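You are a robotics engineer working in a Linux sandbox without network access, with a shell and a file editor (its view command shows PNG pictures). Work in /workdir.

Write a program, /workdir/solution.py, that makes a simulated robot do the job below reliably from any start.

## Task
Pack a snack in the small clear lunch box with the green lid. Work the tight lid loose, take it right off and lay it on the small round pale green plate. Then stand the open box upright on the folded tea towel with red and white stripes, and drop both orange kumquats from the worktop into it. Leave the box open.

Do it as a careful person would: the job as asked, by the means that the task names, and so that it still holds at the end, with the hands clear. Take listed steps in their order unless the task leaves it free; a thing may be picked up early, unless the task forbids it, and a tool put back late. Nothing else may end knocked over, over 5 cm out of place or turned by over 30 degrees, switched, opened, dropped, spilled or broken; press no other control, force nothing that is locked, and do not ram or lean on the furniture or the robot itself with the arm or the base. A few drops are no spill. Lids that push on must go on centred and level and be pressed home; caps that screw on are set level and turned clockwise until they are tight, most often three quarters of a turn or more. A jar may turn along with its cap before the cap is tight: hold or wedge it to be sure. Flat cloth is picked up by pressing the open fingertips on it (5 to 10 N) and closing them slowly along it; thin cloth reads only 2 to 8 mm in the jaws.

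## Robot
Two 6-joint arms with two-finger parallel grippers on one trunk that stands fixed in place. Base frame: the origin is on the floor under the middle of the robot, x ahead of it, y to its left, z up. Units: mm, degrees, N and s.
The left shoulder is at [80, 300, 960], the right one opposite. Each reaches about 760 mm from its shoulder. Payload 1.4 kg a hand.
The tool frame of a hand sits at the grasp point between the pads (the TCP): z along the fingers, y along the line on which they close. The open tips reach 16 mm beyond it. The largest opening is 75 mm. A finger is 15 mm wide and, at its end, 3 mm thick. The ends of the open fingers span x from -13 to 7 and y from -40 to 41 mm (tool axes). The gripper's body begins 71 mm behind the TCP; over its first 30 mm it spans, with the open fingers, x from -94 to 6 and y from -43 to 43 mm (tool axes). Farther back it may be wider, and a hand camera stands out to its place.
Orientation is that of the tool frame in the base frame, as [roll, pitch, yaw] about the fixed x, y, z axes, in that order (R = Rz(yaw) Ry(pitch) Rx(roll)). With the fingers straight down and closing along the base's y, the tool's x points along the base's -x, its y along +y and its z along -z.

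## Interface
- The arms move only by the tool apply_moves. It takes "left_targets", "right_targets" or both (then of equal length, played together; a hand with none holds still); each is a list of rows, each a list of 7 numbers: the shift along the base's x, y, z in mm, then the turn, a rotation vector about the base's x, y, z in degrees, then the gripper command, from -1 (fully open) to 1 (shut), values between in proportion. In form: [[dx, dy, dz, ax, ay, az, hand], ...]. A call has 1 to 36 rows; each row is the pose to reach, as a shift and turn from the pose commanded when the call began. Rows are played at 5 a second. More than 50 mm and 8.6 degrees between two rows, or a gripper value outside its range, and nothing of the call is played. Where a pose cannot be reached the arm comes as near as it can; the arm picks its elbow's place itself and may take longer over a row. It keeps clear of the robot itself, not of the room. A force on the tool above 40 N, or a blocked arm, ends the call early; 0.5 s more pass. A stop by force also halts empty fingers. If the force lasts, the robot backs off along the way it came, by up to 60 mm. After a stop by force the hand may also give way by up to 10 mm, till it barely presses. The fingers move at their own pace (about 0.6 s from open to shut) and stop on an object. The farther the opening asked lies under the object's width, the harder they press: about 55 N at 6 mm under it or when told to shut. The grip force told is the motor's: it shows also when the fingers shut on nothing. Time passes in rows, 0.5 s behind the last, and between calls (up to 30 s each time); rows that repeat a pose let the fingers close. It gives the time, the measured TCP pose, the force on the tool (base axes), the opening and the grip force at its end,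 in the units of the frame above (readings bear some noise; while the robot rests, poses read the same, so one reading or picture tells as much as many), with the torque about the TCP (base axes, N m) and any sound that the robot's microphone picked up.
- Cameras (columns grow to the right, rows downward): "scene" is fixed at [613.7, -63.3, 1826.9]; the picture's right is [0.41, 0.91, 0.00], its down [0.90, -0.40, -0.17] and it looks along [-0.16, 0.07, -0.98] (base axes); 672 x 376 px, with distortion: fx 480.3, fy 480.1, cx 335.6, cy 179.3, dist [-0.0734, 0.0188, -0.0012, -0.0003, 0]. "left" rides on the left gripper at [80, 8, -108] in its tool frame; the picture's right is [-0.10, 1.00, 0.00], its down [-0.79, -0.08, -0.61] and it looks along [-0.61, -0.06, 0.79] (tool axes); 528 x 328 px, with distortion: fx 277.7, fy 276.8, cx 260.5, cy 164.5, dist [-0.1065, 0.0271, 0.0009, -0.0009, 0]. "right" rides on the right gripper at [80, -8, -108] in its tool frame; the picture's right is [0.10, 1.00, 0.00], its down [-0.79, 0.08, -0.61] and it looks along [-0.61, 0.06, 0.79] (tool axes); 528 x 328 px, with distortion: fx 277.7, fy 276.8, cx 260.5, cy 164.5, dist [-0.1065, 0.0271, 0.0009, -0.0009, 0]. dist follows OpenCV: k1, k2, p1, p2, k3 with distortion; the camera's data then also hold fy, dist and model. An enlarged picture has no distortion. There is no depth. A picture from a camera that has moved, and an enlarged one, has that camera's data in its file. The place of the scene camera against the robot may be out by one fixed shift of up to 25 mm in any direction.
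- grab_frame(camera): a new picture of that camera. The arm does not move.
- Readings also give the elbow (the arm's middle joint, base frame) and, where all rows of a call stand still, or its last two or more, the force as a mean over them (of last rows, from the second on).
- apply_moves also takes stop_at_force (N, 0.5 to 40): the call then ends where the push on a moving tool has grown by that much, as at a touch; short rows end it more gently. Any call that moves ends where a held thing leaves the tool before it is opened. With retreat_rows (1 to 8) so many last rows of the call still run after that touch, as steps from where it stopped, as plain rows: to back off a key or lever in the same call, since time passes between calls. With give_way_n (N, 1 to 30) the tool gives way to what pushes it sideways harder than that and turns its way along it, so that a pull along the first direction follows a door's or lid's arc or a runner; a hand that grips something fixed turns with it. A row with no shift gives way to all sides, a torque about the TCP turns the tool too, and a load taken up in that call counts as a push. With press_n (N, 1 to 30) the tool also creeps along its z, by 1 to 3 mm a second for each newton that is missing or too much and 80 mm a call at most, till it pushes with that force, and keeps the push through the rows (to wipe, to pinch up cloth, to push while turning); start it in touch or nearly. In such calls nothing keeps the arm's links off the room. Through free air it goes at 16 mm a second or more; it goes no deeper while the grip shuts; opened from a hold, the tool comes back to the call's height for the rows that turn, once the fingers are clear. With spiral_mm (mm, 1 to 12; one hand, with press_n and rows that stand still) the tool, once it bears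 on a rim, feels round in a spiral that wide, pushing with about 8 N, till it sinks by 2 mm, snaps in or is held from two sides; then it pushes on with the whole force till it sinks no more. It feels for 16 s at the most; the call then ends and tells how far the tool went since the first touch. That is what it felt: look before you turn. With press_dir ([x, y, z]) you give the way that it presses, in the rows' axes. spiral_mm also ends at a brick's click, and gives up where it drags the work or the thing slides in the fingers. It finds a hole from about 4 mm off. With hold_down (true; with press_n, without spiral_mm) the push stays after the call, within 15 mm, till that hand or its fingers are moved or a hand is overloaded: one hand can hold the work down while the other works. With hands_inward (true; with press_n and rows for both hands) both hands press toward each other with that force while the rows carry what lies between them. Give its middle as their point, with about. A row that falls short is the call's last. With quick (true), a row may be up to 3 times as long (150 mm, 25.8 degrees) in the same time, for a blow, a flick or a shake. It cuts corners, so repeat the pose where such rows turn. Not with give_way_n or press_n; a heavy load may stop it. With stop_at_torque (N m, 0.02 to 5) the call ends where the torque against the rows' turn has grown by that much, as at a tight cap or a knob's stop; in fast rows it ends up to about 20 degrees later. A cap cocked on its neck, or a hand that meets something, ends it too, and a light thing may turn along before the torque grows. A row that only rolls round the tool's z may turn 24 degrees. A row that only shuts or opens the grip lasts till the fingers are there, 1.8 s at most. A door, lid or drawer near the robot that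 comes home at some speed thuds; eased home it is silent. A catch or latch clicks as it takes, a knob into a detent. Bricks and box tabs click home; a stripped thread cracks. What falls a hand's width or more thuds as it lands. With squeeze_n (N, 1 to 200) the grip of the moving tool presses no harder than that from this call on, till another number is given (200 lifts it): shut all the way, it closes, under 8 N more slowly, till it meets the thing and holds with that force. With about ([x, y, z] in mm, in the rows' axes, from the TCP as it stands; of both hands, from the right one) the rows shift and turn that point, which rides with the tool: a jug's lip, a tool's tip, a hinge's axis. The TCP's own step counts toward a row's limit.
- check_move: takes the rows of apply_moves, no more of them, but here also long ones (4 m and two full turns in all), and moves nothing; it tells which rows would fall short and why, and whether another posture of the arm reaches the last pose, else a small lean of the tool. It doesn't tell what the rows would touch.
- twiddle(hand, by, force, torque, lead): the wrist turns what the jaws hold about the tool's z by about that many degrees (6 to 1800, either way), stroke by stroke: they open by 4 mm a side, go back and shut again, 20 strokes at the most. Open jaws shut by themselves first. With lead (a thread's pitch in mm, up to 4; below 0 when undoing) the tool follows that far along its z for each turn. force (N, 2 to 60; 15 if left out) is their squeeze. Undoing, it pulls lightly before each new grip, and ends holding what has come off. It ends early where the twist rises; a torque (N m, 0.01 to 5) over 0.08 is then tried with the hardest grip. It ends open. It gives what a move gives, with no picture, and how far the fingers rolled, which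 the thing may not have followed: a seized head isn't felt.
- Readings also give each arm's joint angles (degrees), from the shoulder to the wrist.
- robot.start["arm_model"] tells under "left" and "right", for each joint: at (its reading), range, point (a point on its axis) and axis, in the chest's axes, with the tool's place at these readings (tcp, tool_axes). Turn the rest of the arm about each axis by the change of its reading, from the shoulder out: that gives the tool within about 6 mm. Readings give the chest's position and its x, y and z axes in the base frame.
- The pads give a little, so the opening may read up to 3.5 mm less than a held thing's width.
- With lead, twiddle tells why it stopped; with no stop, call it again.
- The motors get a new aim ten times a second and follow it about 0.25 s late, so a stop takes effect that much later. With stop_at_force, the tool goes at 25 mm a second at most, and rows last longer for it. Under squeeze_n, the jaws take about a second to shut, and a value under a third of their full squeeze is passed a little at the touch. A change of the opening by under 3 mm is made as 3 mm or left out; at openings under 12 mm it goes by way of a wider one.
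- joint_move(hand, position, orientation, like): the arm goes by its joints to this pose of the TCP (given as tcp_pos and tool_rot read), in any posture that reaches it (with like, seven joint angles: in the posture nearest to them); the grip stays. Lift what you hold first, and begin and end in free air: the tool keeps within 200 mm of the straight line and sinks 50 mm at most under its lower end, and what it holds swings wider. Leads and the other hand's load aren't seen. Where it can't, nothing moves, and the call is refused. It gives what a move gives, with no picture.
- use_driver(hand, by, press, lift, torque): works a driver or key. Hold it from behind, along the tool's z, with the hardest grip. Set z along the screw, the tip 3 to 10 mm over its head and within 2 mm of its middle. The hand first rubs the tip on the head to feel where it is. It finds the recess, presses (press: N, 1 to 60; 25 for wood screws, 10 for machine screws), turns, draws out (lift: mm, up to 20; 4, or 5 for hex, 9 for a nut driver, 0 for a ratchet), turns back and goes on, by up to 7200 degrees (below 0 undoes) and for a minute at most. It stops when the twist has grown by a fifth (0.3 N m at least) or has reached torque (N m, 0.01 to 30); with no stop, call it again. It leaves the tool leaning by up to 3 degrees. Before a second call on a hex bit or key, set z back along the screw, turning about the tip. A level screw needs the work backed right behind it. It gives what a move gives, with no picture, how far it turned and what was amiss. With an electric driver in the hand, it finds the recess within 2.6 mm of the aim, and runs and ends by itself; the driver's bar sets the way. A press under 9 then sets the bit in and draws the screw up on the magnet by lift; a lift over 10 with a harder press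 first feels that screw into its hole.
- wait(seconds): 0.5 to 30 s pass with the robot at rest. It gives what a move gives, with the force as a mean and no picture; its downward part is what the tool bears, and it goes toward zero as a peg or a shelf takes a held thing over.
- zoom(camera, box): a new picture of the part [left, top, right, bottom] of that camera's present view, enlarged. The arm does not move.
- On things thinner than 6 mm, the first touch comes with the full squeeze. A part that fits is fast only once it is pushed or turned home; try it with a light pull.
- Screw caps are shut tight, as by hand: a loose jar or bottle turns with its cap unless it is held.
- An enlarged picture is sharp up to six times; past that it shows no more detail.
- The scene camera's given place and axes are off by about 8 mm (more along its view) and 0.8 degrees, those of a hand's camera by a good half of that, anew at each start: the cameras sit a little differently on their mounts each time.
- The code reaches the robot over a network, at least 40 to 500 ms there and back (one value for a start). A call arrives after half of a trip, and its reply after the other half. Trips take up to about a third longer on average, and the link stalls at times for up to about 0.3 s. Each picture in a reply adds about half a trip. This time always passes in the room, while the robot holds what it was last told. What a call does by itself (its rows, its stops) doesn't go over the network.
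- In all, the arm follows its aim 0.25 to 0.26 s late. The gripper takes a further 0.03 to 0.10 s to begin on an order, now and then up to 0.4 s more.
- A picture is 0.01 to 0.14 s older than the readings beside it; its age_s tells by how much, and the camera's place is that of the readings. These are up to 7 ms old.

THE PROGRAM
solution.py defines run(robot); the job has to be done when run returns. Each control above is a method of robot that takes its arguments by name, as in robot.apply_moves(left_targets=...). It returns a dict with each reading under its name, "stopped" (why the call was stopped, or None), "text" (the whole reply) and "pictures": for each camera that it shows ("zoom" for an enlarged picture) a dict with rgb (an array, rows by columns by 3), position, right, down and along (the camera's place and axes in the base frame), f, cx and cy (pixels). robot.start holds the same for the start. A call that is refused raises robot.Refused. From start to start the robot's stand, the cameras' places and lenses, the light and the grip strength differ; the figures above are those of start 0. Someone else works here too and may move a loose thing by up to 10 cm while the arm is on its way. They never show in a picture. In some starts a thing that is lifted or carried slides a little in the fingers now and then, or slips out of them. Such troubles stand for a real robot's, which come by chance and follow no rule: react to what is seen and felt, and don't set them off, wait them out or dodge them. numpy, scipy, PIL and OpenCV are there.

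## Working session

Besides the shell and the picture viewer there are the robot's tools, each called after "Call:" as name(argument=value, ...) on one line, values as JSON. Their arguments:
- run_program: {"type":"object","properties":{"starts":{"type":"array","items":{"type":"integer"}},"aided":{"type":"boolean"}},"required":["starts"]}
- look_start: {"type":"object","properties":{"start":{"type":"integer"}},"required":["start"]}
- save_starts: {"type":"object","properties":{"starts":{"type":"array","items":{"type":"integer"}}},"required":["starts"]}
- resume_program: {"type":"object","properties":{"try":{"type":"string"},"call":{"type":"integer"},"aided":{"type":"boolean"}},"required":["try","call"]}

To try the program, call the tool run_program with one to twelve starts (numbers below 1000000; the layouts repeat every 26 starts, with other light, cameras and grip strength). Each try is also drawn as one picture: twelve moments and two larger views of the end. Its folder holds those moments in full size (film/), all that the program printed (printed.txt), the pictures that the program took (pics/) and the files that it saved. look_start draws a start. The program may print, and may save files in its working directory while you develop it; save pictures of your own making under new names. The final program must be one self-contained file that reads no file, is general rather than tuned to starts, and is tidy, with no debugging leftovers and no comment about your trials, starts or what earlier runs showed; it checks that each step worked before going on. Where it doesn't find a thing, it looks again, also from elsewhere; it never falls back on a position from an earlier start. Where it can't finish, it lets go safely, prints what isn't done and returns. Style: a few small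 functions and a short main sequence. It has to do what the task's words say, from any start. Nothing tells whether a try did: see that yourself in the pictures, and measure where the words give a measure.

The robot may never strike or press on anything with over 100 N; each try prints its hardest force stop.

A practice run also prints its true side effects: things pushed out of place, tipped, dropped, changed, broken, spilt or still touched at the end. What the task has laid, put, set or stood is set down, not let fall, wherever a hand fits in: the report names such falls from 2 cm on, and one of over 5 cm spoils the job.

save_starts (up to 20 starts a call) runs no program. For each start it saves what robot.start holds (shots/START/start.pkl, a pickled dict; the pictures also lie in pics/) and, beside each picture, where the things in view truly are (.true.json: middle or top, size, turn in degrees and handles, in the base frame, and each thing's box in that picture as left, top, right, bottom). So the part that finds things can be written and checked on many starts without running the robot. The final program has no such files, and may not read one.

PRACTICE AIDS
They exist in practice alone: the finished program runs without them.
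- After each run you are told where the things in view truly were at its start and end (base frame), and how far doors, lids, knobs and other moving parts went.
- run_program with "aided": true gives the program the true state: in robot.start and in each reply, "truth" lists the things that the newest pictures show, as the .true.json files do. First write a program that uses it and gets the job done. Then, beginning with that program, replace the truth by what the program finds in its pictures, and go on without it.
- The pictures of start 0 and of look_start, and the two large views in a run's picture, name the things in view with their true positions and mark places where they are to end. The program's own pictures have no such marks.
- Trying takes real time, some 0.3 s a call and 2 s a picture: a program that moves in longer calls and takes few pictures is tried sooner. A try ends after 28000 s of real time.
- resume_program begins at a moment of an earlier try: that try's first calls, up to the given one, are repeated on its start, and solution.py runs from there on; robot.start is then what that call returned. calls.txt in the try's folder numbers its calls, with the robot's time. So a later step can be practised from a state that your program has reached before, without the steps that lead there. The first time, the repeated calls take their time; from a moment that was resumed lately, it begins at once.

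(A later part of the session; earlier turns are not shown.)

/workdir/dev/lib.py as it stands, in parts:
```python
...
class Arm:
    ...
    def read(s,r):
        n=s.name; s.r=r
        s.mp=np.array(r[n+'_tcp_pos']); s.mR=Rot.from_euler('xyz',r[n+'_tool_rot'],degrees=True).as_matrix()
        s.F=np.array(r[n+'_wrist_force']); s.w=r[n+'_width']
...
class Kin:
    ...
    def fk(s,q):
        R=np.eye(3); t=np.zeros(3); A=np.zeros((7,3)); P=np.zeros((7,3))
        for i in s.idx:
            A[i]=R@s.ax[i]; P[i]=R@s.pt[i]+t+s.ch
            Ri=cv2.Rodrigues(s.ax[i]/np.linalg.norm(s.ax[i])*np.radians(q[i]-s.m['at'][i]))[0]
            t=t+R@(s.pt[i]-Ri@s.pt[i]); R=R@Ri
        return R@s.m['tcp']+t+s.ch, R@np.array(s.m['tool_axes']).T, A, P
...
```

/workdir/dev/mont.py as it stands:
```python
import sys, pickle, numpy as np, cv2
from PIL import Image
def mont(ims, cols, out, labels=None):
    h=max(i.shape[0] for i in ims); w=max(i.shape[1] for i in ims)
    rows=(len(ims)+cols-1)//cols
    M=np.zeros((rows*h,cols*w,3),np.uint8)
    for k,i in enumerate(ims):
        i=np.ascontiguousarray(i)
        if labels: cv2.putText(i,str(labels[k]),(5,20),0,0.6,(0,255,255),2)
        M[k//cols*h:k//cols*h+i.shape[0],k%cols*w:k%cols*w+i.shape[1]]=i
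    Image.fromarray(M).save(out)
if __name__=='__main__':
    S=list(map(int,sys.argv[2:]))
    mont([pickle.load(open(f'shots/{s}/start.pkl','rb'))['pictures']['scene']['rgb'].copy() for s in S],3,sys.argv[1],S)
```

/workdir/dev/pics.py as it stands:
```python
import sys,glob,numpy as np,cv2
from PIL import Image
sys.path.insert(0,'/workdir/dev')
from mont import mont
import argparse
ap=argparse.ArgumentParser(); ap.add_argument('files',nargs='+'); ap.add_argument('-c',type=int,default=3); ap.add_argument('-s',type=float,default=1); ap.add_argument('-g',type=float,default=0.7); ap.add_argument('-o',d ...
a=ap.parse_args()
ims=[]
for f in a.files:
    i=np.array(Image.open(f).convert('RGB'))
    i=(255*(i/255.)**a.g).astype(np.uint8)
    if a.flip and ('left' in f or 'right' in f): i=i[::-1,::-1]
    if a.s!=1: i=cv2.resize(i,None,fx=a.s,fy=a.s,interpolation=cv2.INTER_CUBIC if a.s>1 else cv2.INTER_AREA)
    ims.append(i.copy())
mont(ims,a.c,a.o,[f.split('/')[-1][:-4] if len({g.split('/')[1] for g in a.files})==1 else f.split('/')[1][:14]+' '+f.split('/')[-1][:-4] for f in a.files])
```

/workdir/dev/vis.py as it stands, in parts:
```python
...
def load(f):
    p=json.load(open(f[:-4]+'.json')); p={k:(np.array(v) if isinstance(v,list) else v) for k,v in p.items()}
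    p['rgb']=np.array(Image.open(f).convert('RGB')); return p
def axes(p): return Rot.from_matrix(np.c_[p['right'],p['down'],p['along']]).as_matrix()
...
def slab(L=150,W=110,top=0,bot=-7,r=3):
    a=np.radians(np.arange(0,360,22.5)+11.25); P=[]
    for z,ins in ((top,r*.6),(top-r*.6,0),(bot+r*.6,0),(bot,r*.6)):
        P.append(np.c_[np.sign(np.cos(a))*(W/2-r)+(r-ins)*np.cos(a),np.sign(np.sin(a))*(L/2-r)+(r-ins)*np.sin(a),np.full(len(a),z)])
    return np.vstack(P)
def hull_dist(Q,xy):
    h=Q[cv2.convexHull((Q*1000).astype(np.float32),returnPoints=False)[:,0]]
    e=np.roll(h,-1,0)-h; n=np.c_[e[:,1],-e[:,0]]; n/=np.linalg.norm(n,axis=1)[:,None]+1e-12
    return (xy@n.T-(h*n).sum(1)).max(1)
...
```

```bash
cd /workdir && cat > dev/c2.py <<'E'
import sys,pickle,numpy as np,cv2
sys.path.insert(0,'dev')
from vis import *
from lib import Kin
class Rb: pass
np.set_printoptions(precision=2,suppress=True,linewidth=220)
A=pickle.load(open('dev/cal_all.pkl','rb'))
def rv(v): return cv2.Rodrigues(np.radians(np.array(v,float)))[0]
def lg(R): return np.degrees(cv2.Rodrigues(R)[0][:,0])
def info(d,M):
    p=d['pic']; x,R,c=d['fit']; xy=d['xy'][abs(d['res'])<.7]
    def f(e):
        cc=(M-c-e[:3])@(rv(e[3:])@R); return hull_dist(cc[:,:2]/cc[:,2:],xy)*p['f']
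    J=np.array([(f(e*.01)-f(-e*.01))/.02 for e in np.eye(6)]).T
    return np.linalg.cholesky(J.T@J/len(xy)+1e-9*np.eye(6)).T
def grav(k,q):
    T,B,Ax,P=k.fk(q)
    # rough masses
    pts=[((P[1]+P[3])/2,1.0,1),((P[3]+P[4])/2,1.0,3),(P[5],.4,4),(P[6],.4,5),(T+B@[-44,0,-100],.7,6)]
    tau=np.zeros(7)
    for c,m,j in pts:
        for i in range(j+1): tau[i]+=np.cross(c-P[i],[0,0,-9.81*m])@Ax[i]/1000
    return tau
for s,D in A.items():
    rb=Rb(); rb.start=D['start']
    lid=[t for t in D['start']['truth'] if t['name']=='food box lid'][0]
    M=slab(bot=-6)+[lid['centre'][0],lid['centre'][1],940]
    for h in ('left','right'):
        k=Kin(rb,h); ds=[d for d in D['data'] if d['hand']==h]
        for d in ds:
            d['L']=info(d,M); d['C']=d['R'].T@axes(d['pic']); d['c']=d['R'].T@(d['pic']['position']-d['p']); d['tau']=grav(k,np.array(d['q']))
            d['fk']=k.fk(np.array(d['q']))
        def pred(d,P):
            dq=np.zeros(7); dq[k.idx]=P['off']+P['sag']*d['tau'][k.idx]+P['bl']*np.tanh(d['tau'][k.idx]/.05)+P['gain']*(np.array(d['q'])-k.m['at'])[k.idx]/100
            T,B=k.fk(np.array(d['q'])+dq)[:2]; T0,B0=d['fk'][:2]
            p=d['p']+T-T0; R=B@B0.T@d['R']
            Rb_=rv(P['brot']); o=np.array([60,k.pt[0][1],920]); p=o+Rb_@(p-o)+P['base']; R=Rb_@R
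            return p+R@(d['c']+P['cp']), R@rv(P['cr'])@d['C']
        sizes=dict(off=6,cp=3,cr=3,sag=6,bl=6,base=3,brot=3,gain=6)
        for use in (['off'],['off','cp','cr'],['off','cp','cr','sag'],['off','cp','cr','bl'],['off','cp','cr','gain'],['off','cp','cr','base','brot'],['off','cp','cr','sag','bl','base','brot']):
            def unpack(x):
                P={n:np.zeros(sizes[n]) for n in sizes}; i=0
                for n in use: P[n]=x[i:i+sizes[n]]; i+=sizes[n]
                return P
            def res(x):
                P=unpack(x); r=[]
                for d in ds:
                    c,R=pred(d,P); r.append(d['L']@np.r_[c-d['fit'][2],lg(R@d['fit'][1].T)])
                return np.r_[np.concatenate(r),x*.02]
            n=sum(sizes[u] for u in use); r=least_squares(res,np.zeros(n)); P=unpack(r.x)
            e=r.fun[:-n].reshape(-1,6)
            print(s,h,'rms px %.2f'%np.sqrt((e**2).sum(1).mean()),' '.join('%s%s'%(u,P[u]) for u in use))
E
time python3 dev/c2.py
```

```text
0 left rms px 2.63 off[-0.16  0.45 -1.49  1.53 -0.55  0.84]
0 left rms px 0.89 off[ 0.23 -0.6   0.54 -0.18 -0.04  5.78] cp[ 4.21  9.94 -3.96] cr[-0.51  0.03  4.28]
0 left rms px 0.82 off[ 0.15 -1.74  1.44 -0.58 -0.11  6.07] cp[ 3.56 11.24 -3.13] cr[-0.3   0.06  4.83] sag[ 0.    0.08 -0.08  0.13  0.4   2.35]
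0 left rms px 0.89 off[ 0.22 -0.31  0.27 -0.08 -0.05  6.23] cp[ 4.06 10.96 -3.91] cr[-0.51  0.03  4.74] bl[-0.   -0.31  0.27 -0.08  0.02 -1.91]
0 left rms px 0.80 off[ 0.05 -1.24  1.34 -0.57 -0.08  4.1 ] cp[ 4.17  7.02 -2.44] cr[-0.27  0.1   2.86] gain[ 0.33  1.25  0.16 -0.03 -0.15  0.07]
0 left rms px 0.79 off[ 5.08  0.07  0.29 -0.83 -0.06  6.54] cp[ 2.99 12.45 -2.26] cr[-0.28  0.2   5.36] base[-3.02  4.36  3.56] brot[-0.11  0.06  4.77]
0 left rms px 0.75 off[ 6.41 -0.39  0.01 -0.7  -0.24  4.19] cp[ 2.11  7.56 -1.05] cr[-0.21  0.42  3.16] sag[ 0.    0.03 -0.03  0.68  0.44  1.43] bl[ 0.   -0.39  0.01 -0.7  -0.01 -4.08] base[-3.82  5.6  -0.68] brot[0.06 0.36 6.16]
0 right rms px 2.03 off[-0.72 -0.56  0.8   0.87 -0.38  3.21]
0 right rms px 1.43 off[-0.75  0.23 -0.41  1.84 -0.47  3.22] cp[-1.93 -0.55 -3.09] cr[0.01 0.33 0.35]
0 right rms px 1.09 off[-0.73  0.69 -1.58  1.43 -0.49  4.53] cp[-1.41 -3.46 -1.94] cr[-0.01  0.24 -0.94] sag[ 0.   -0.04  0.09  0.94  1.34 -2.21]
0 right rms px 1.28 off[-0.82 -0.   -0.07  0.88 -0.64  3.07] cp[-2.77  0.14 -2.37] cr[0.06 0.42 0.59] bl[ -0.    -0.    -0.07   0.88   0.25 -50.46]
0 right rms px 1.07 off[-0.51  0.29 -0.86  2.01 -0.52  6.03] cp[-1.78 -6.26 -1.94] cr[ 0.08  0.08 -2.46] gain[-1.5  -1.21 -0.62 -0.84 -1.16  0.06]
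0 right rms px 0.83 off[-9.14  1.04  0.17  1.83 -0.02  3.49] cp[ 0.7   0.23 -4.7 ] cr[ 0.17 -0.08  0.39] base[ 6.67 -5.51  7.55] brot[-0.12 -0.44  9.37]
0 right rms px 0.64 off[-0.69 -0.31  0.47  0.94 -0.28  3.15] cp[-0.24  0.87 -3.88] cr[ 0.14 -0.03  0.74] sag[-0.    0.08 -0.05  0.3   1.62 -0.58] bl[ -0.    -0.31   0.47   0.94   0.03 -10.75] base[ 9.95 -5.43  1.88] brot[-0.05 -0.58  0.89]
1 left rms px 5.97 off[-1.06 -2.48  4.24 -2.59 -2.54 -1.44]
1 left rms px 1.04 off[-0.73 -0.14  0.23  1.14 -1.93 -5.5 ] cp[-7.82 -9.01 -2.86] cr[ 0.01 -0.45 -3.33]
1 left rms px 0.90 off[-0.77 -0.23 -0.72  0.52 -2.03 -4.6 ] cp[-7.78 -7.08 -2.17] cr[ 0.01 -0.48 -2.42] sag[-0.    0.02  0.12  0.61 -0.04  0.24]
1 left rms px 1.04 off[-0.73 -0.07  0.11  0.57 -1.93 -5.46] cp[-7.83 -8.95 -2.86] cr[ 0.01 -0.45 -3.3 ] bl[-0.   -0.07  0.11  0.57  0.    8.95]
1 left rms px 0.90 off[-0.52  0.3  -0.37  1.17 -1.89 -4.23] cp[-7.96 -7.07 -3.15] cr[-0.06 -0.6  -2.13] gain[-0.64 -1.16 -0.66 -0.55  0.09  0.19]
1 left rms px 0.70 off[-6.97  0.49  0.63  0.84 -1.91 -3.29] cp[-6.08 -4.82 -3.77] cr[ 0.04 -0.73 -1.4 ] base[4.26 3.75 7.42] brot[ 0.4  -0.32 -6.74]
1 left rms px 0.62 off[-6.38 -0.15 -0.08  0.57 -2.03 -1.96] cp[-6.47 -2.13 -3.77] cr[ 0.02 -0.78 -0.05] sag[-0.    0.05  0.17 -0.18 -0.85  1.34] bl[-0.   -0.15 -0.08  0.57  0.18 -0.32] base[5.61 2.97 5.01] brot[ 0.36 -0.42 -6.1 ]
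1 right rms px 5.01 off[-1.08  1.77 -2.38  3.78 -1.44  2.77]
1 right rms px 1.31 off[-0.82  0.35 -0.55  2.54 -0.72 -0.02] cp[-1.07  6.07  6.03] cr[-0.7   0.81  1.97]
1 right rms px 1.15 off[-0.79  0.67 -1.39  2.2  -0.7   3.92] cp[-0.95 -1.4   6.69] cr[-0.53  0.82 -1.81] sag[-0.   -0.02  0.07  0.57  0.51 -0.67]
1 right rms px 1.28 off[-0.81  0.09 -0.19  1.24 -0.72 -0.56] cp[-0.98  7.1   6.43] cr[-0.73  0.81  2.48] bl[-0.    0.09 -0.19  1.24  0.12  5.97]
1 right rms px 1.05 off[-0.5   0.73 -1.37  2.55 -0.72  0.16] cp[-0.81  6.9   5.62] cr[-0.55  0.72  2.03] gain[-1.15 -1.91 -1.26 -1.29 -0.79  0.15]
1 right rms px 0.84 off[ 7.46  1.17 -0.13  2.41 -0.63  2.55] cp[0.83 3.39 4.76] cr[-0.25  0.46 -0.08] base[ 7.21 -7.43  9.58] brot[ 0.07 -0.03 -7.26]
1 right rms px 0.72 off[ 6.99 -0.09  0.63  0.84 -0.55  3.5 ] cp[-0.05  1.12  6.66] cr[-0.31  0.56 -1.09] sag[-0.    0.08 -0.1   0.54 -0.35 -0.4 ] bl[-0.   -0.09  0.63  0.84  0.42 -1.42] base[ 8.84 -6.9   6.79] brot[ 0.38 -0.27 -6.72]
2 left rms px 5.98 off[ 0.36  3.2  -3.6   3.7   3.48 -1.21]
2 left rms px 2.07 off[ 0.59  1.87 -2.58  3.87  3.68 -3.98] cp[ 6.18 -9.24  5.21] cr[ 0.02 -0.81 -1.14]
2 left rms px 1.76 off[ 0.54  2.29 -2.13  2.67  3.58 -9.6 ] cp[  5.15 -23.13   6.36] cr[-0.22 -0.62 -6.74] sag[-0.   -0.04 -0.19  1.49  0.24  1.4 ]
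2 left rms px 2.05 off[ 0.6   1.   -1.35  1.93  3.72 -4.4 ] cp[  5.98 -10.45   4.71] cr[-0.04 -0.79 -1.53] bl[ 0.    1.   -1.35  1.93 -0.08 28.25]
2 left rms px 1.70 off[  0.91   2.25  -3.8    5.39   3.39 -11.95] cp[  3.65 -28.31   5.32] cr[-0.29 -0.51 -9.07] gain[-1.26  1.17  1.12  0.08 -1.21  0.34]
2 left rms px 1.77 off[-14.07   2.36  -2.47   4.7    3.6   -8.4 ] cp[  6.83 -20.42   2.77] cr[-0.26 -0.94 -5.53] base[7.97 0.2  3.09] brot[ -0.69  -0.22 -15.07]
2 left rms px 1.64 off[-15.55   2.4   -0.5    1.38   3.82 -10.04] cp[  7.4  -24.53   5.94] cr[-0.24 -0.99 -7.24] sag[-0.   -0.05 -0.28  0.98 -1.17  1.87] bl[-0.    0.91 -0.5   1.38  0.24 11.7 ] base[ 2.65  4.31 14.23] brot[ -0.42   0.34 -16.66]
2 right rms px 2.19 off[ 0.96  0.05 -0.79  0.68  2.29 -1.67]
2 right rms px 0.76 off[ 1.01 -0.9   0.88 -0.82  2.01 -3.12] cp[3.49 1.86 0.51] cr[ 0.1  -0.01  1.  ]
2 right rms px 0.68 off[ 1.06 -1.69  1.2  -1.15  2.14 -2.74] cp[3.49 0.74 1.2 ] cr[ 0.   -0.06  0.64] sag[ 0.    0.07 -0.02  0.24  0.25 -0.53]
2 right rms px 0.75 off[ 1.03 -0.48  0.47 -0.79  2.05 -2.55] cp[3.51 0.43 0.73] cr[ 0.08 -0.03  0.4 ] bl[-0.   -0.48  0.47 -0.06  0.04 -9.14]
2 right rms px 0.65 off[ 0.88 -1.37  1.4  -1.19  2.06 -2.38] cp[ 3.45 -0.62  1.96] cr[-0.06 -0.04  0.14] gain[ 0.59  0.31 -0.48 -0.56 -0.09 -0.15]
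2 right rms px 0.62 off[-10.03   0.57   0.7   -1.25   2.08  -1.98] cp[ 3.78 -2.77  0.89] cr[-0.3  -0.11 -0.29] base[-3.45  2.68  0.87] brot[ 0.2  -0.99 10.69]
2 right rms px 0.56 off[-8.17  0.24  0.23 -1.55  2.06 -1.45] cp[ 3.16 -3.49  1.97] cr[-0.24 -0.08 -0.81] sag[-0.    0.03  0.    0.36  0.12 -0.17] bl[-0.    0.24  0.23  0.04  0.02 -5.52] base[-3.82  1.55  0.13] brot[ 0.3  -1.15  8.88]
real	0m32.271s
user	0m31.887s
sys	0m0.102s
```

```bash
cd /workdir && python3 - <<'E'
s=open('dev/c2.py').read()
s=s.replace("        def pred(d,P):","        qp=np.array(k.m['at'])\n        for d in ds: d['dir']=np.tanh((np.array(d['q'])-qp)/2); qp=np.array(d['q'])\n        def pred(d,P):")
s=s.replace("dq[k.idx]=P['off']+","dq[k.idx]=P['off']+P['dir']*d['dir'][k.idx]+")
s=s.replace("sizes=dict(","sizes=dict(dir=6,sc=1,")
s=s.replace("c,R=pred(d,P); r.append(d['L']@np.r_[c-d['fit'][2],","c,R=pred(d,P); r.append(d['L']@np.r_[c-d['fit'][2]-P['sc']/100*(d['fit'][2]-M.mean(0)),")
i=s.index("for use in ("); j=s.index("\n",i)
s=s[:i]+"for use in (['off','cp','cr'],['off','cp','cr','sc'],['off','cp','cr','dir'],['off','cp','cr','base'],['off','cp','cr','dir','sc'],['off','cp','cr','dir','sc','sag']):"+s[j:]
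s=s.replace("x*.02]","x*W]").replace("            def res(x):","            W=np.concatenate([np.full(sizes[u],dict(cr=1/.4,cp=1/4,off=1/2.5,sag=1/.5).get(u,.05)*.4) for u in use])\n            def res(x):")
open('dev/c3.py','w').write(s)
E
time python3 dev/c3.py
```

```text
0 left rms px 0.90 off[ 0.23 -0.61  0.55 -0.19 -0.05  1.46] cp[ 5.22  0.57 -3.89] cr[-0.46  0.06 -0.03]
0 left rms px 0.88 off[ 0.23 -0.52  0.54 -0.3  -0.05  1.41] cp[ 4.42  0.74 -3.04] cr[-0.39  0.1  -0.03] sc[-0.77]
0 left rms px 0.71 off[ 0.25 -0.3   0.37 -0.34 -0.05  1.42] cp[ 5.43  0.13 -5.05] cr[-0.61 -0.05 -0.02] dir[-0.09 -0.02 -0.01  0.02  0.05  0.09]
0 left rms px 0.80 off[ 0.27  0.01  0.28 -0.8  -0.11  1.2 ] cp[ 4.42  0.62 -2.21] cr[-0.25  0.21 -0.02] base[-3.18  4.15  3.16]
0 left rms px 0.68 off[ 0.29 -0.19  0.39 -0.54  0.05  1.35] cp[ 4.28  0.44 -3.33] cr[-0.47 -0.02 -0.03] dir[-0.08 -0.   -0.01 -0.    0.08  0.06] sc[-1.21]
0 left rms px 0.56 off[ 0.18 -0.95 -0.06 -0.71 -0.16  1.15] cp[ 3.72  0.32 -2.76] cr[-0.42 -0.01 -0.02] dir[-0.11  0.    0.    0.    0.06  0.04] sc[-1.24] sag[ 0.    0.06  0.09  0.16  0.74 -0.  ]
0 right rms px 1.43 off[-0.74  0.22 -0.4   1.83 -0.46  3.45] cp[-1.79 -1.07 -2.99] cr[0.01 0.28 0.11]
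0 right rms px 1.30 off[-0.72 -0.01 -0.19  1.76 -0.35  3.54] cp[ 0.22 -1.06 -4.36] cr[0.02 0.06 0.1 ] sc[1.9]
0 right rms px 1.14 off[-0.82  0.3  -0.34  1.65 -0.64  3.32] cp[-1.8  -1.11 -2.84] cr[-0.03  0.25  0.1 ] dir[-0.19  0.    0.02 -0.01 -0.13  0.11]
0 right rms px 0.85 off[ 0.28  0.65  0.28  1.78 -0.05  3.73] cp[ 0.84 -0.24 -4.44] cr[ 0.19 -0.11  0.1 ] base[ 6.66 -6.13  8.79]
0 right rms px 1.08 off[-0.79  0.14 -0.23  1.66 -0.53  3.4 ] cp[-0.55 -1.21 -3.8 ] cr[-0.04  0.12  0.09] dir[-0.15  0.01  0.02 -0.02 -0.09  0.12] sc[1.23]
0 right rms px 0.76 off[-0.76  0.89 -2.28  1.7  -0.52  3.37] cp[-0.31 -1.16 -3.06] cr[-0.04  0.11  0.1 ] dir[-0.16  0.04  0.04 -0.   -0.09 -0.07] sc[0.75] sag[ 0.   -0.06  0.26  0.31  0.74 -0.  ]
1 left rms px 1.04 off[-0.73 -0.16  0.25  1.12 -1.94 -2.08] cp[-8.04 -2.04 -2.85] cr[ 0.03 -0.43  0.07]
1 left rms px 0.90 off[-0.75 -0.29  0.38  1.13 -1.96 -2.06] cp[-6.72 -2.48 -3.87] cr[-0.05 -0.6   0.08] sc[1.57]
1 left rms px 0.72 off[-0.77  0.07 -0.15  1.44 -1.95 -2.26] cp[-7.82 -1.61 -2.75] cr[ 0.13 -0.55  0.08] dir[-0.15 -0.03  0.04 -0.03 -0.13 -0.01]
1 left rms px 0.76 off[-0.03  0.33  0.68  0.87 -1.88 -1.91] cp[-6.62 -2.05 -3.71] cr[ 0.01 -0.65  0.08] base[5.3  5.33 7.43]
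1 left rms px 0.65 off[-0.78 -0.09  0.02  1.4  -1.96 -2.21] cp[-6.98 -1.89 -3.37] cr[ 0.07 -0.64  0.08] dir[-0.13 -0.02  0.03 -0.03 -0.14 -0.05] sc[1.]
1 left rms px 0.55 off[-0.86 -0.39 -0.96  0.93 -2.15 -2.23] cp[-7.38 -1.96 -2.71] cr[ 0.04 -0.56  0.08] dir[-0.14 -0.02  0.04 -0.   -0.09 -0.03] sc[0.67] sag[-0.    0.04  0.15  0.39  0.51  0.  ]
1 right rms px 1.31 off[-0.81  0.35 -0.56  2.55 -0.71  1.95] cp[-0.82  2.13  6.19] cr[-0.63  0.73  0.01]
1 right rms px 1.12 off[-0.84  0.24 -0.49  2.57 -0.72  2.08] cp[1.2  2.44 4.22] cr[-0.55  0.54  0.01] sc[2.2]
1 right rms px 1.07 off[-0.88  0.68 -0.84  2.48 -0.96  1.67] cp[0.12 2.81 5.9 ] cr[-0.57  0.61 -0.  ] dir[-0.21 -0.07  0.02 -0.01 -0.26 -0.12]
1 right rms px 0.84 off[ 0.18  1.12 -0.14  2.42 -0.63  2.49] cp[1.1  3.54 4.76] cr[-0.26  0.41 -0.01] base[ 7.16 -7.29  9.77]
1 right rms px 0.95 off[-0.9   0.54 -0.7   2.45 -0.98  1.83] cp[2.03 2.97 4.14] cr[-0.49  0.42 -0.  ] dir[-0.19 -0.06  0.01  0.04 -0.24 -0.17] sc[1.8]
1 right rms px 0.80 off[-0.84  1.09 -2.12  2.44 -0.92  1.87] cp[2.27 3.17 4.51] cr[-0.44  0.44 -0.01] dir[-0.2  -0.03  0.05  0.08 -0.18 -0.13] sc[1.31] sag[-0.   -0.03  0.16  0.2   0.4  -0.  ]
2 left rms px 2.07 off[ 0.59  1.87 -2.56  3.84  3.67 -2.64] cp[ 5.67 -6.17  4.89] cr[ 0.04 -0.68  0.2 ]
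2 left rms px 2.03 off[ 0.51  1.72 -2.41  3.8   3.54 -2.66] cp[ 6.86 -6.6   3.6 ] cr[-0.04 -0.74  0.21] sc[1.36]
2 left rms px 1.75 off[ 0.73  2.47 -3.48  4.33  3.87 -2.61] cp[ 5.51 -6.77  3.23] cr[-0.08 -0.58  0.21] dir[0.19 0.19 0.3  0.03 0.55 0.16]
2 left rms px 1.81 off[ 0.91  1.74 -2.43  4.67  3.54 -2.51] cp[ 6.95 -7.21  2.4 ] cr[-0.18 -0.83  0.21] base[ 7.53 -0.11  2.23]
2 left rms px 1.70 off[ 0.62  2.15 -3.19  4.32  3.67 -2.71] cp[ 6.87 -7.37  2.08] cr[-0.18 -0.61  0.22] dir[0.2  0.21 0.33 0.05 0.5  0.14] sc[1.57]
2 left rms px 1.43 off[ 0.48  3.09 -3.24  3.59  3.3  -2.9 ] cp[ 5.85 -7.75  4.99] cr[-0.27 -0.38  0.21] dir[0.19 0.45 0.51 0.18 0.44 0.09] sc[0.71] sag[-0.   -0.1  -0.04  0.94  0.5  -0.  ]
2 right rms px 0.76 off[ 1.01 -0.9   0.87 -0.82  2.01 -2.08] cp[ 3.31 -0.48  0.46] cr[ 0.09  0.01 -0.04]
2 right rms px 0.72 off[ 1.03 -0.84  0.84 -0.82  2.07 -2.13] cp[ 2.75 -1.14  1.55] cr[-0.06  0.02 -0.03] sc[-0.81]
2 right rms px 0.60 off[ 1.02 -0.98  1.05 -1.01  2.   -2.1 ] cp[ 3.2  -0.53  0.06] cr[ 0.11  0.1  -0.05] dir[-0.09  0.04  0.01 -0.01 -0.13 -0.31]
2 right rms px 0.66 off[ 0.82 -0.44  0.82 -1.2   2.15 -2.19] cp[ 3.98 -1.35  1.09] cr[-0.11 -0.09 -0.03] base[-3.39  1.55  3.12]
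2 right rms px 0.55 off[ 1.04 -0.84  0.81 -0.8   2.08 -2.08] cp[ 2.41 -1.11  1.82] cr[-0.05  0.09 -0.03] dir[-0.09  0.05  0.   -0.07 -0.14 -0.26] sc[-1.07]
2 right rms px 0.51 off[ 1.01 -1.18  0.66 -0.99  2.09 -2.07] cp[ 2.02 -0.75  2.35] cr[-0.01  0.07 -0.04] dir[-0.1   0.02 -0.   -0.04 -0.14 -0.23] sc[-1.25] sag[ 0.    0.04  0.01  0.26  0.01 -0.  ]
real	0m20.362s
user	0m19.702s
sys	0m0.155s
```

```bash
cd /workdir && cat runs/012_start0/printed.txt | cut -c1-260 | tail -40; head -c 1500 runs/012_start0/calls.txt; python3 dev/pics.py -c 3 -g 0.6 -s 0.8 runs/012_start0/pics/*right.png; ls runs/012_start0/pics/*.png
```

```text
moved [('food box', [571.0, -134.0, 903.0], -91.0, 0), ('food box lid', [571.0, -134.0, 938.0], -91.0, 0)]
near l [-2.9 14.3 -3.9] [0.1 0.6 0.1] F[-3.2  2.4  3.8] w0.0 | r [ -2.9 -15.1  -2.7] [-0.2 -0.   0.2] F[-4.4 -0.3  2.8] w0.0
3 l [-5.  -3.9  1.5] [-0.5 -0.4 -1.4] F[-3.1  5.8  1.7] w0.0 | r [-3.1  4.5 -1.1] [ 0.1 -0.2  1.7] F[-0.6 -3.1  1.2] w0.0
8 l [-5.7 -5.9  2.1] [-0.6 -0.5 -1.6] F[-2.8  7.9  1.1] w0.0 | r [-3.6  6.2 -0.7] [ 0.5 -0.3  1.7] F[ 0.1 -8.  -0.1] w0.0
13 l [-6.6 -7.9  4. ] [-0.9 -0.8 -1.9] F[-2.4 12.4  0.3] w0.0 | r [-3.9  8.1 -0.6] [ 0.7 -0.2  1.9] F[  0.7 -12.1   0.2] w0.0
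sq [('food box', [574.0, -136.0, 904.0], -91.0, 1), ('food box lid', [574.0, -137.0, 939.0], -91.0, 1)]
sq [('food box', [574.0, -136.0, 904.0], -91.0, 1), ('food box lid', [574.0, -137.0, 939.0], -91.0, 1)]
13 l [-6.1 -8.2  6.8] [-1.1 -1.4 -1.9] F[-2.9 12.2  1.1] w12.2 | r [-1.6  7.3  4. ] [-0.3 -1.8  2.2] F[ 0.3 -9.8 -0.1] w13.0
w [('food box', [573.0, -137.0, 904.0], -91.0, 1), ('food box lid', [573.0, -137.0, 939.0], -91.0, 1)]
['heard: pop']
17 l [-6.2 -8.3  6.8] [-1.1 -1.4 -1.8] F[-2.4 13.2  0.6] w17.0 | r [-1.   6.6  5.3] [-0.3 -2.2  1.9] F[  2.4 -11.8  -0.2] w16.8
w [('food box', [573.0, -137.0, 904.0], -90.0, 1), ('food box lid', [573.0, -138.0, 941.0], -90.0, 2)]
21 l [-6.2 -8.3  6.7] [-1.1 -1.4 -1.8] F[-2.5 12.   1.2] w21.1 | r [-0.4  6.2  6.8] [-0.4 -2.6  1.9] F[  1.8 -11.5   0.5] w20.4
w [('food box', [573.0, -137.0, 904.0], -90.0, 0), ('food box lid', [573.0, -138.0, 942.0], -90.0, 3)]
25 l [-6.1 -8.3  7.2] [-1.2 -1.5 -1.7] F[-1.9 12.6  1.1] w24.7 | r [0.1 6.1 8.4] [-0.4 -3.1  1.8] F[  1.9 -11.5  -0.1] w24.2
w [('food box', [573.0, -137.0, 903.0], -90.0, 0), ('food box lid', [573.0, -137.0, 943.0], -90.0, 3)]
29 l [-5.2 -8.3  8.8] [-1.3 -1.7 -1.7] F[-2.  11.6  0. ] w28.6 | r [ 0.8  6.2 10.1] [-0.5 -3.6  1.7] F[  1.8 -11.6   0.7] w28.8
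w [('food box', [573.0, -137.0, 903.0], -90.0, 0), ('food box lid', [573.0, -137.0, 940.0], -89.0, 1)]
w [('food box', [573.0, -137.0, 903.0], -90.0, 0), ('food box lid', [573.0, -137.0, 940.0], -89.0, 1)]
1 1.5 s apply_moves
2 4.9 s apply_moves
3 6.6 s apply_moves
4 8.3 s apply_moves
5 10.7 s apply_moves
6 12.5 s apply_moves
7 13.9 s apply_moves
8 14.3 s grab_frame
9 18.1 s apply_moves
10 19.3 s apply_moves
11 21.7 s apply_moves
12 24.1 s apply_moves
13 26.6 s apply_moves
14 26.9 s grab_frame
15 27.4 s grab_frame
16 29.1 s apply_moves
17 29.4 s grab_frame
18 31.2 s apply_moves
19 31.5 s grab_frame
20 33.5 s apply_moves
21 33.8 s grab_frame
22 35.3 s apply_moves
23 35.6 s grab_frame
24 37.2 s apply_moves
25 37.5 s grab_frame
26 37.9 s grab_frame
27 38.3 s zoom
runs/012_start0/pics/000_left.png
runs/012_start0/pics/000_right.png
runs/012_start0/pics/000_scene.png
runs/012_start0/pics/010_scene.png
runs/012_start0/pics/018_left.png
runs/012_start0/pics/019_right.png
runs/012_start0/pics/021_right.png
runs/012_start0/pics/023_right.png
runs/012_start0/pics/026_right.png
runs/012_start0/pics/028_right.png
runs/012_start0/pics/030_right.png
runs/012_start0/pics/031_left.png
runs/012_start0/pics/032_zoom.png
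```

View /workdir/dev/v.png

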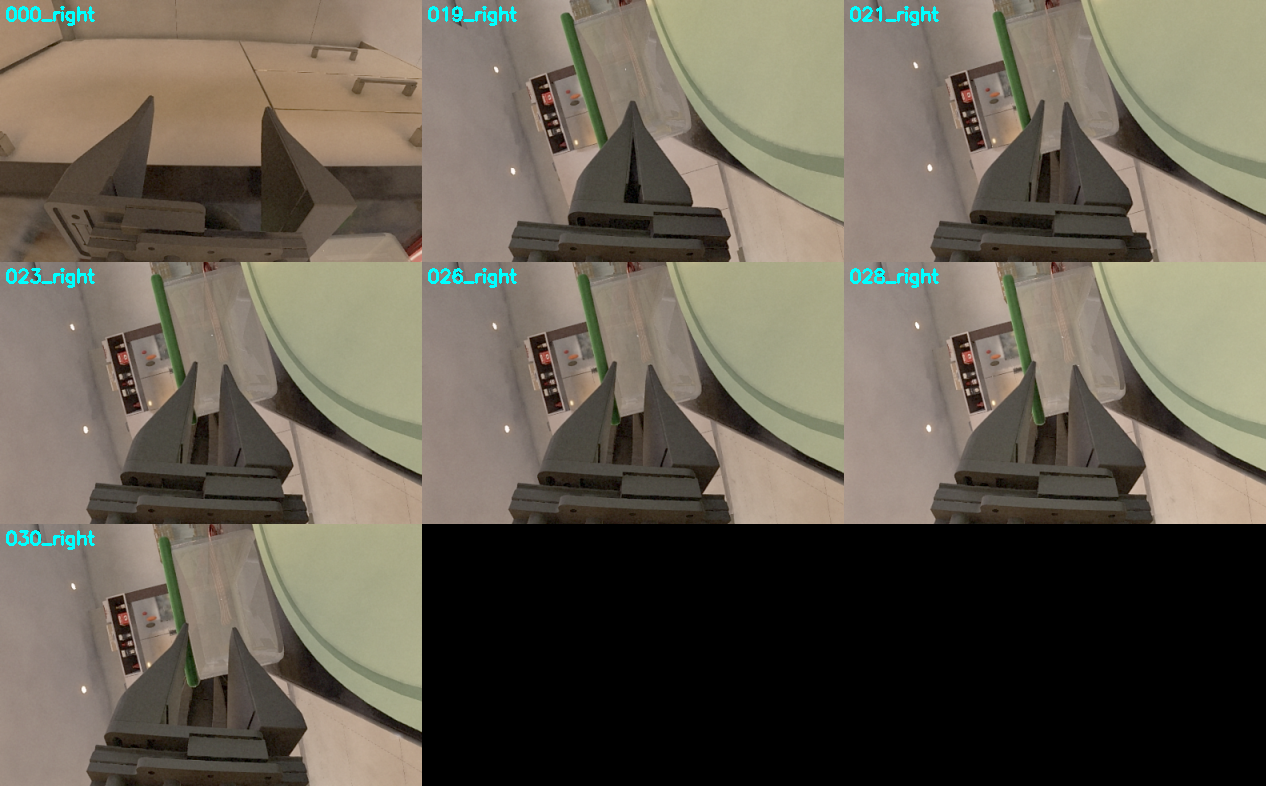

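```bash
cd /workdir && cat > dev/f1.py <<'E'
import sys,pickle,numpy as np,cv2,time
sys.path.insert(0,'dev')
from vis import *
from lib import Kin
class Rb: pass
np.set_printoptions(precision=1,suppress=True,linewidth=220)
A=pickle.load(open('dev/cal_all.pkl','rb'))
def rv(v): return cv2.Rodrigues(np.radians(np.array(v,float)))[0]
def lg(R): return np.degrees(cv2.Rodrigues(R)[0][:,0])
SL=slab(bot=-6)
def run(s,order,walk,zs,sig,verbose=False):
    D=A[s]; rb=Rb(); rb.start=D['start']
    lid=[t for t in D['start']['truth'] if t['name']=='food box lid'][0]
    ks={h:Kin(rb,h) for h in ('left','right')}
    x=np.r_[np.zeros(24),lid['centre'][0]+10,lid['centre'][1]-12,940,0]
    sd=np.r_[([.8,1,1.2,2,2,2.5]+[4.5]*3+[.45]*3)*2,20,20,zs,3]; P=np.diag(sd**2)
    def tool(d,x):
        k=ks[d['hand']]; o=x[:12] if d['hand']=='left' else x[12:24]
        q=np.array(d['q']); q[k.idx]+=o[:6]; T,B=k.fk(q)[:2]; return T,B,o
    def cam(d,x):
        T,B,o=tool(d,x)
        return T+B@(d['R'].T@(d['pic']['position']-d['p'])+o[6:9]),B@rv(o[9:])@d['R'].T@axes(d['pic'])
    def resid(d,x):
        c,R=cam(d,x); M=SL@rv([0,0,x[27]]).T+x[24:27]; cc=(M-c)@R
        return hull_dist(cc[:,:2]/cc[:,2:],d['xy'][::3])*d['pic']['f']
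    byh={h:[d for d in D['data'] if d['hand']==h] for h in ks}
    for h in ks:
        for i in order:
            d=byh[h][i]; j=0 if h=='left' else 12
            P[j:j+6,j:j+6]+=np.diag(np.array(walk)**2)
            L=np.linalg.cholesky(P); u=np.zeros(len(x))
            for sc in (30,8,2,.7,.5,.5):
                r=resid(d,x+L@u); J=np.array([resid(d,x+L@(u+e))-r for e in np.eye(len(x))*1e-3]).T*1e3
                w=1/(1+(r/sc)**2)/max(sig,sc)**2; H=J.T@(J*w[:,None])+np.eye(len(x))
                u-=np.linalg.solve(H,J.T@(w*r)+u)
            x=x+L@u; P=L@np.linalg.inv(H)@L.T
    # error of the camera position relative to the lid in the other views
    E=[]
    for h in ks:
        for i,d in enumerate(byh[h]):
            if i in order: continue
            c,R=cam(d,x); xx,Rt,ct=d['fit']; L0=np.r_[lid['centre'][:2],940]
            E.append(Rt@(R.T@(x[24:27]-c))-(L0-ct))
    E=np.array(E)
    if verbose: print(s,'lid err',x[24:]-np.r_[lid['centre'][:2],940,0],'rms',np.sqrt((E**2).mean(0)),'max',abs(E).max(0),x[:24])
    return E
for order in ([0,6,7,14],[0,2,6,7,10,14],[0,6,7],[0,6]):
  for walk,zs,sig in (([.1]*6,1,1),([.2]*6,1,1),([.2]*6,20,1)):
    print(order,walk[0],zs,sig)
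    t=time.time()
    for s in A: run(s,order,walk,zs,sig,True)
print(time.time()-t)
E
python3 dev/f1.py
```

```text
[0, 6, 7, 14] 0.1 1 1
0 lid err [-3.4 -8.3  0.  -1. ] rms [1.2 1.9 1.4] max [2.7 4.4 2.7] [ 0.7 -0.5  0.3 -0.2 -0.6  1.   4.7 -0.9 -1.8 -0.4  0.1 -0.  -1.3 -0.2 -0.2  2.4 -0.5  3.2 -1.1 -0.4 -4.   0.3  0.   0.1]
1 lid err [-10.2  -5.3  -0.2  -0.7] rms [2.3 1.6 2.9] max [5.3 3.6 5.8] [ 0.2 -0.1  0.8  0.7 -1.9 -2.4 -5.1 -1.4 -6.  -0.  -0.6  0.1 -0.8 -0.1  0.   3.1 -0.8  2.2  2.2  2.7  0.3 -0.3  0.5  0. ]
2 lid err [-3.6 11.1 -0.2  1.8] rms [2.  3.4 1.7] max [ 6.1 11.3  4.1] [ 0.2  1.  -1.3  4.   3.8 -1.8  5.2 -8.5  1.1 -0.2 -0.5  0.1  2.  -0.9  0.7 -0.6  1.9 -2.4  2.6 -0.6 -0.3  0.1  0.3 -0.1]
[0, 6, 7, 14] 0.2 1 1
0 lid err [-3.1 -7.5  0.  -0.9] rms [1.5 2.  1.6] max [3.  4.5 3.1] [ 0.6 -0.5  0.3 -0.3 -0.7  1.   4.9 -0.9 -2.2 -0.4  0.2  0.  -1.3  0.  -0.3  2.3 -0.5  3.1 -1.1 -0.6 -4.1  0.3 -0.1  0.1]
1 lid err [-10.4  -6.2  -0.2  -0.7] rms [2.7 1.6 3.5] max [6.7 3.1 6.5] [ 0.2  0.1  0.7  0.7 -2.  -2.4 -4.6 -1.4 -6.1 -0.  -0.5  0.1 -0.9 -0.3  0.1  3.1 -0.9  2.3  2.1  2.7  0.1 -0.2  0.5  0. ]
2 lid err [-3.1  8.5 -0.1  1.5] rms [2.1 3.5 2.3] max [ 5.9 11.5  4.7] [ 0.3  0.9 -1.   3.8  3.7 -1.9  4.3 -8.7  3.5 -0.2 -0.4  0.2  1.8 -0.8  0.8 -0.7  2.  -2.3  2.8 -0.5 -0.9  0.1  0.3 -0.1]
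[0, 6, 7, 14] 0.2 20 1
0 lid err [-3.2 -7.4  0.2 -0.9] rms [1.5 2.  1.7] max [3.  4.6 3.1] [ 0.6 -0.5  0.3 -0.3 -0.6  1.   4.9 -0.9 -2.2 -0.4  0.2  0.  -1.2 -0.  -0.4  2.3 -0.5  3.1 -1.2 -0.6 -4.2  0.3 -0.1  0.1]
1 lid err [-9.1 -5.7 -2.1 -0.7] rms [2.6 1.6 3.2] max [6.9 3.2 6. ] [ 0.1  0.3  0.8  0.4 -2.  -2.4 -4.5 -1.4 -5.8 -0.  -0.5  0.1 -1.  -0.   0.1  2.9 -0.9  2.3  2.   2.8  0.9 -0.2  0.4  0. ]
2 lid err [-2.7  8.6 -0.8  1.5] rms [2.1 3.4 2.2] max [ 5.9 11.5  4.6] [ 0.3  1.  -1.   3.7  3.7 -1.9  4.5 -8.7  3.6 -0.2 -0.4  0.2  1.8 -0.7  0.8 -0.8  1.9 -2.3  2.9 -0.4 -0.7  0.1  0.3 -0.1]
[0, 2, 6, 7, 10, 14] 0.1 1 1
0 lid err [-4.5 -9.3 -0.2 -1.2] rms [1.2 1.8 1. ] max [2.8 3.8 2.2] [ 0.7 -0.5  0.4 -0.3 -0.7  0.9  5.  -0.7 -1.8 -0.4  0.1  0.  -1.4 -0.5  0.3  2.3 -0.5  3.3 -0.8  0.1 -4.   0.3  0.1  0.1]
1 lid err [-8.5 -2.7 -0.3 -0.5] rms [1.  1.9 2.6] max [1.9 4.4 5.7] [-0.1 -0.7  1.3  1.1 -2.  -2.3 -7.3 -1.7 -3.9 -0.1 -0.7  0.1 -0.7 -0.5  0.3  3.2 -0.9  2.2 -0.2  3.2  4.  -0.3  0.4 -0. ]
2 lid err [-5.7 15.9 -0.   2.1] rms [2.1 3.4 1.3] max [ 6.1 10.7  3.5] [-0.   1.  -1.2  4.   3.9 -1.6  7.2 -8.6 -3.4 -0.4 -0.5  0.1  2.5 -0.9  0.7 -0.5  2.  -2.3  2.7 -1.1 -0.3  0.   0.2 -0.1]
[0, 2, 6, 7, 10, 14] 0.2 1 1
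0 lid err [-4.1 -9.1 -0.1 -1.2] rms [1.2 1.8 1.2] max [3.  3.7 2.4] [ 0.7 -0.5  0.4 -0.4 -0.7  1.   5.1 -0.8 -1.9 -0.3  0.2  0.  -1.4 -0.3  0.1  2.2 -0.5  3.3 -0.8 -0.  -4.7  0.3 -0.   0.1]
1 lid err [-8.6 -4.3 -0.1 -0.6] rms [1.  1.8 3. ] max [2.2 4.7 6.5] [ 0.1 -0.6  1.1  1.1 -2.  -2.4 -7.4 -1.5 -3.4 -0.  -0.7  0.1 -0.8 -0.5  0.2  3.2 -1.   2.3  0.2  3.2  3.  -0.3  0.4 -0. ]
2 lid err [-4.7 12.4 -0.   1.7] rms [1.8 3.4 1.6] max [ 5.8 10.2  3.7] [ 0.1  0.9 -1.1  3.9  3.8 -1.7  6.  -8.6  0.4 -0.3 -0.4  0.2  2.2 -0.8  0.8 -0.6  2.1 -2.3  2.9 -1.  -0.9  0.   0.2 -0.1]
[0, 2, 6, 7, 10, 14] 0.2 20 1
0 lid err [-3.9 -9.2 -0.8 -1.2] rms [1.2 1.7 1.2] max [3.  3.8 2.4] [ 0.7 -0.4  0.4 -0.4 -0.8  1.   5.2 -0.8 -1.8 -0.3  0.2  0.  -1.4 -0.2  0.1  2.2 -0.5  3.3 -0.7  0.  -4.6  0.3 -0.   0.1]
1 lid err [-8.2 -4.2 -0.7 -0.6] rms [1.  1.8 2.9] max [2.3 4.6 6.3] [ 0.  -0.5  1.1  1.  -2.  -2.4 -7.3 -1.5 -3.4 -0.  -0.7  0.1 -0.8 -0.4  0.2  3.2 -1.   2.2  0.3  3.2  3.1 -0.3  0.4 -0. ]
2 lid err [-4.6 12.3 -0.1  1.7] rms [1.8 3.4 1.6] max [ 5.8 10.3  3.7] [ 0.1  0.9 -1.1  3.9  3.8 -1.7  6.  -8.6  0.4 -0.3 -0.4  0.2  2.1 -0.8  0.8 -0.6  2.  -2.3  2.9 -1.  -0.8  0.   0.2 -0.1]
[0, 6, 7] 0.1 1 1
0 lid err [ -3.3 -10.3   0.2  -1.2] rms [1.1 2.  1.5] max [2.6 4.4 4.3] [ 0.7 -0.4  0.2 -0.4 -0.5  0.8  3.7 -0.5 -1.9 -0.2  0.2 -0.  -1.5 -0.1 -0.   2.5 -0.4  3.1 -1.1 -0.8 -4.2  0.4 -0.   0.1]
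1 lid err [-10.1  -7.4  -0.2  -0.8] rms [2.5 1.8 2.2] max [6.  3.9 5.3] [ 0.2  0.1  0.7  0.6 -2.  -2.5 -5.2 -1.2 -6.  -0.  -0.6  0.1 -1.  -0.2  0.3  3.  -0.8  2.2  2.2  2.   0.2 -0.2  0.5  0. ]
2 lid err [-1.   4.6 -0.1  0.9] rms [2.2 3.2 1.5] max [6.1 7.8 2.7] [-0.1  1.6 -1.7  3.4  2.7 -2.7  3.  -8.1  0.3 -0.4 -0.3  0.1  1.4 -0.6  0.3 -0.4  2.  -2.2  2.8 -0.7 -1.   0.1  0.2 -0.1]
[0, 6, 7] 0.2 1 1
0 lid err [-2.7 -8.2  0.1 -1.1] rms [1.1 2.2 1.4] max [2.7 4.6 3.4] [ 0.5 -0.5  0.3 -0.5 -0.6  0.8  4.  -0.6 -2.3 -0.1  0.2 -0.  -1.3  0.1 -0.2  2.3 -0.5  3.1 -1.2 -0.9 -4.3  0.3  0.   0.1]
1 lid err [-10.1  -7.1  -0.2  -0.8] rms [2.7 1.9 2.4] max [6.3 4.1 5.4] [ 0.3  0.   0.6  0.7 -2.  -2.5 -4.6 -1.2 -5.4 -0.  -0.5  0.1 -1.1 -0.2  0.4  3.  -0.8  2.2  1.9  1.7  0.2 -0.2  0.4  0. ]
2 lid err [-0.5  3.4 -0.1  0.7] rms [2.5 3.1 1.6] max [5.9 8.1 2.6] [-0.1  1.1 -1.2  3.3  2.4 -2.9  2.4 -7.9  3.  -0.4 -0.2  0.2  1.3 -0.7  0.3 -0.5  2.  -2.1  2.8 -0.7 -1.1  0.1  0.2 -0.1]
[0, 6, 7] 0.2 20 1
0 lid err [-3.  -7.9  1.2 -1. ] rms [1.1 2.2 1.6] max [2.8 4.8 3.8] [ 0.5 -0.6  0.3 -0.4 -0.5  0.8  3.9 -0.6 -2.5 -0.1  0.2 -0.  -1.3  0.  -0.3  2.4 -0.5  3.1 -1.4 -1.1 -4.5  0.4  0.   0.1]
1 lid err [-8.5 -6.6 -2.4 -0.7] rms [2.5 1.9 2.3] max [6.3 4.2 5.2] [ 0.2  0.2  0.7  0.4 -2.  -2.5 -4.5 -1.1 -5.  -0.  -0.5  0.1 -1.1  0.1  0.3  2.8 -0.8  2.2  1.8  1.8  1.1 -0.2  0.4  0. ]
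2 lid err [ 0.2  3.3 -2.   0.7] rms [2.6 3.  1.7] max [5.6 8.1 2.7] [-0.1  1.2 -1.1  3.1  2.4 -2.9  2.8 -7.8  3.3 -0.4 -0.2  0.2  1.3 -0.5  0.5 -0.7  2.  -2.2  3.2 -0.6 -0.6  0.1  0.2 -0.1]
[0, 6] 0.1 1 1
0 lid err [-0.1 -7.4  0.  -1.1] rms [1.7 3.3 2.5] max [3.8 7.8 8.7] [ 0.2 -0.3  0.1 -0.3 -0.7  0.5  3.2 -0.2 -1.1 -0.1  0.2 -0.  -1.  -0.3 -0.1  2.9  0.3  3.4 -3.3 -3.6  0.1 -0.1 -0.1  0.2]
1 lid err [-8.8 -4.  -0.2  0.1] rms [6.2 4.8 4.1] max [15.   9.5  9.7] [ 0.2 -0.4 -0.1  1.2 -1.2 -1.9 -1.7 -1.6 -0.5 -0.  -0.   0.1 -0.6  0.3  0.2  2.8 -1.3  1.7 -0.5 -1.2 -0.6 -0.1  0.3  0.1]
2 lid err [-0.9  1.7 -0.1  0.6] rms [3.  8.2 4. ] max [ 9.7 16.6  7.4] [ -0.5   0.9   0.1   1.9   3.   -3.2   1.1 -12.   -1.2   0.3   0.1   0.3   1.1  -0.6   0.4  -0.3   2.2  -2.3   3.3  -0.5  -1.   -0.2   0.1  -0.1]
[0, 6] 0.2 1 1
0 lid err [ 0.5 -6.5 -0.  -1. ] rms [1.8 3.1 2.4] max [4.  6.8 8.1] [ 0.1 -0.3  0.1 -0.3 -0.7  0.4  3.2 -0.1 -1.2 -0.   0.2 -0.  -0.9 -0.1 -0.1  2.6  0.2  3.4 -3.4 -3.6 -0.7 -0.  -0.   0.2]
1 lid err [-8.9 -3.2 -0.2  0.3] rms [6.3 5.4 4.5] max [15.2 10.2 11.6] [ 0.2 -0.5 -0.   1.2 -1.1 -1.8 -1.5 -1.5 -0.9  0.  -0.   0.1 -0.5  0.3  0.3  2.9 -1.4  1.7 -1.5 -1.7 -0.7 -0.1  0.2  0.1]
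2 lid err [ 0.3 -0.  -0.1  0.3] rms [3.3 8.  3.5] max [ 8.4 18.   7.4] [ -0.6   0.8   0.3   1.8   2.7  -3.5  -0.2 -10.8  -0.2   0.1   0.1   0.3   1.   -0.5   0.3  -0.4   2.2  -2.2   3.2  -0.4  -1.4  -0.1   0.1  -0.1]
[0, 6] 0.2 20 1
0 lid err [ 0.8 -6.7 -0.8 -1. ] rms [1.8 3.1 2.3] max [4.  6.8 7.9] [ 0.1 -0.2  0.1 -0.4 -0.7  0.4  3.3 -0.1 -1.1 -0.   0.2 -0.  -0.9 -0.1 -0.1  2.5  0.1  3.4 -3.3 -3.7 -0.5 -0.  -0.   0.2]
1 lid err [-6.8 -3.3 -6.5  0.3] rms [6.7 5.5 5.1] max [16.5 11.3 10. ] [ 0.2 -0.1  0.3  0.6 -1.1 -1.8 -0.1 -0.9  0.4  0.  -0.1  0.1 -0.5  0.7  0.7  2.2 -1.3  1.7 -0.3 -2.2  0.6 -0.1  0.2  0.1]
2 lid err [ 1.1 -0.1 -2.2  0.3] rms [3.3 8.  3.3] max [ 8.2 17.9  6.8] [ -0.6   1.    0.4   1.6   2.7  -3.5   0.2 -10.8   0.2   0.1   0.1   0.3   0.9  -0.4   0.4  -0.6   2.2  -2.2   3.7  -0.4  -0.8  -0.1   0.1  -0.1]
0.5702590942382812
```

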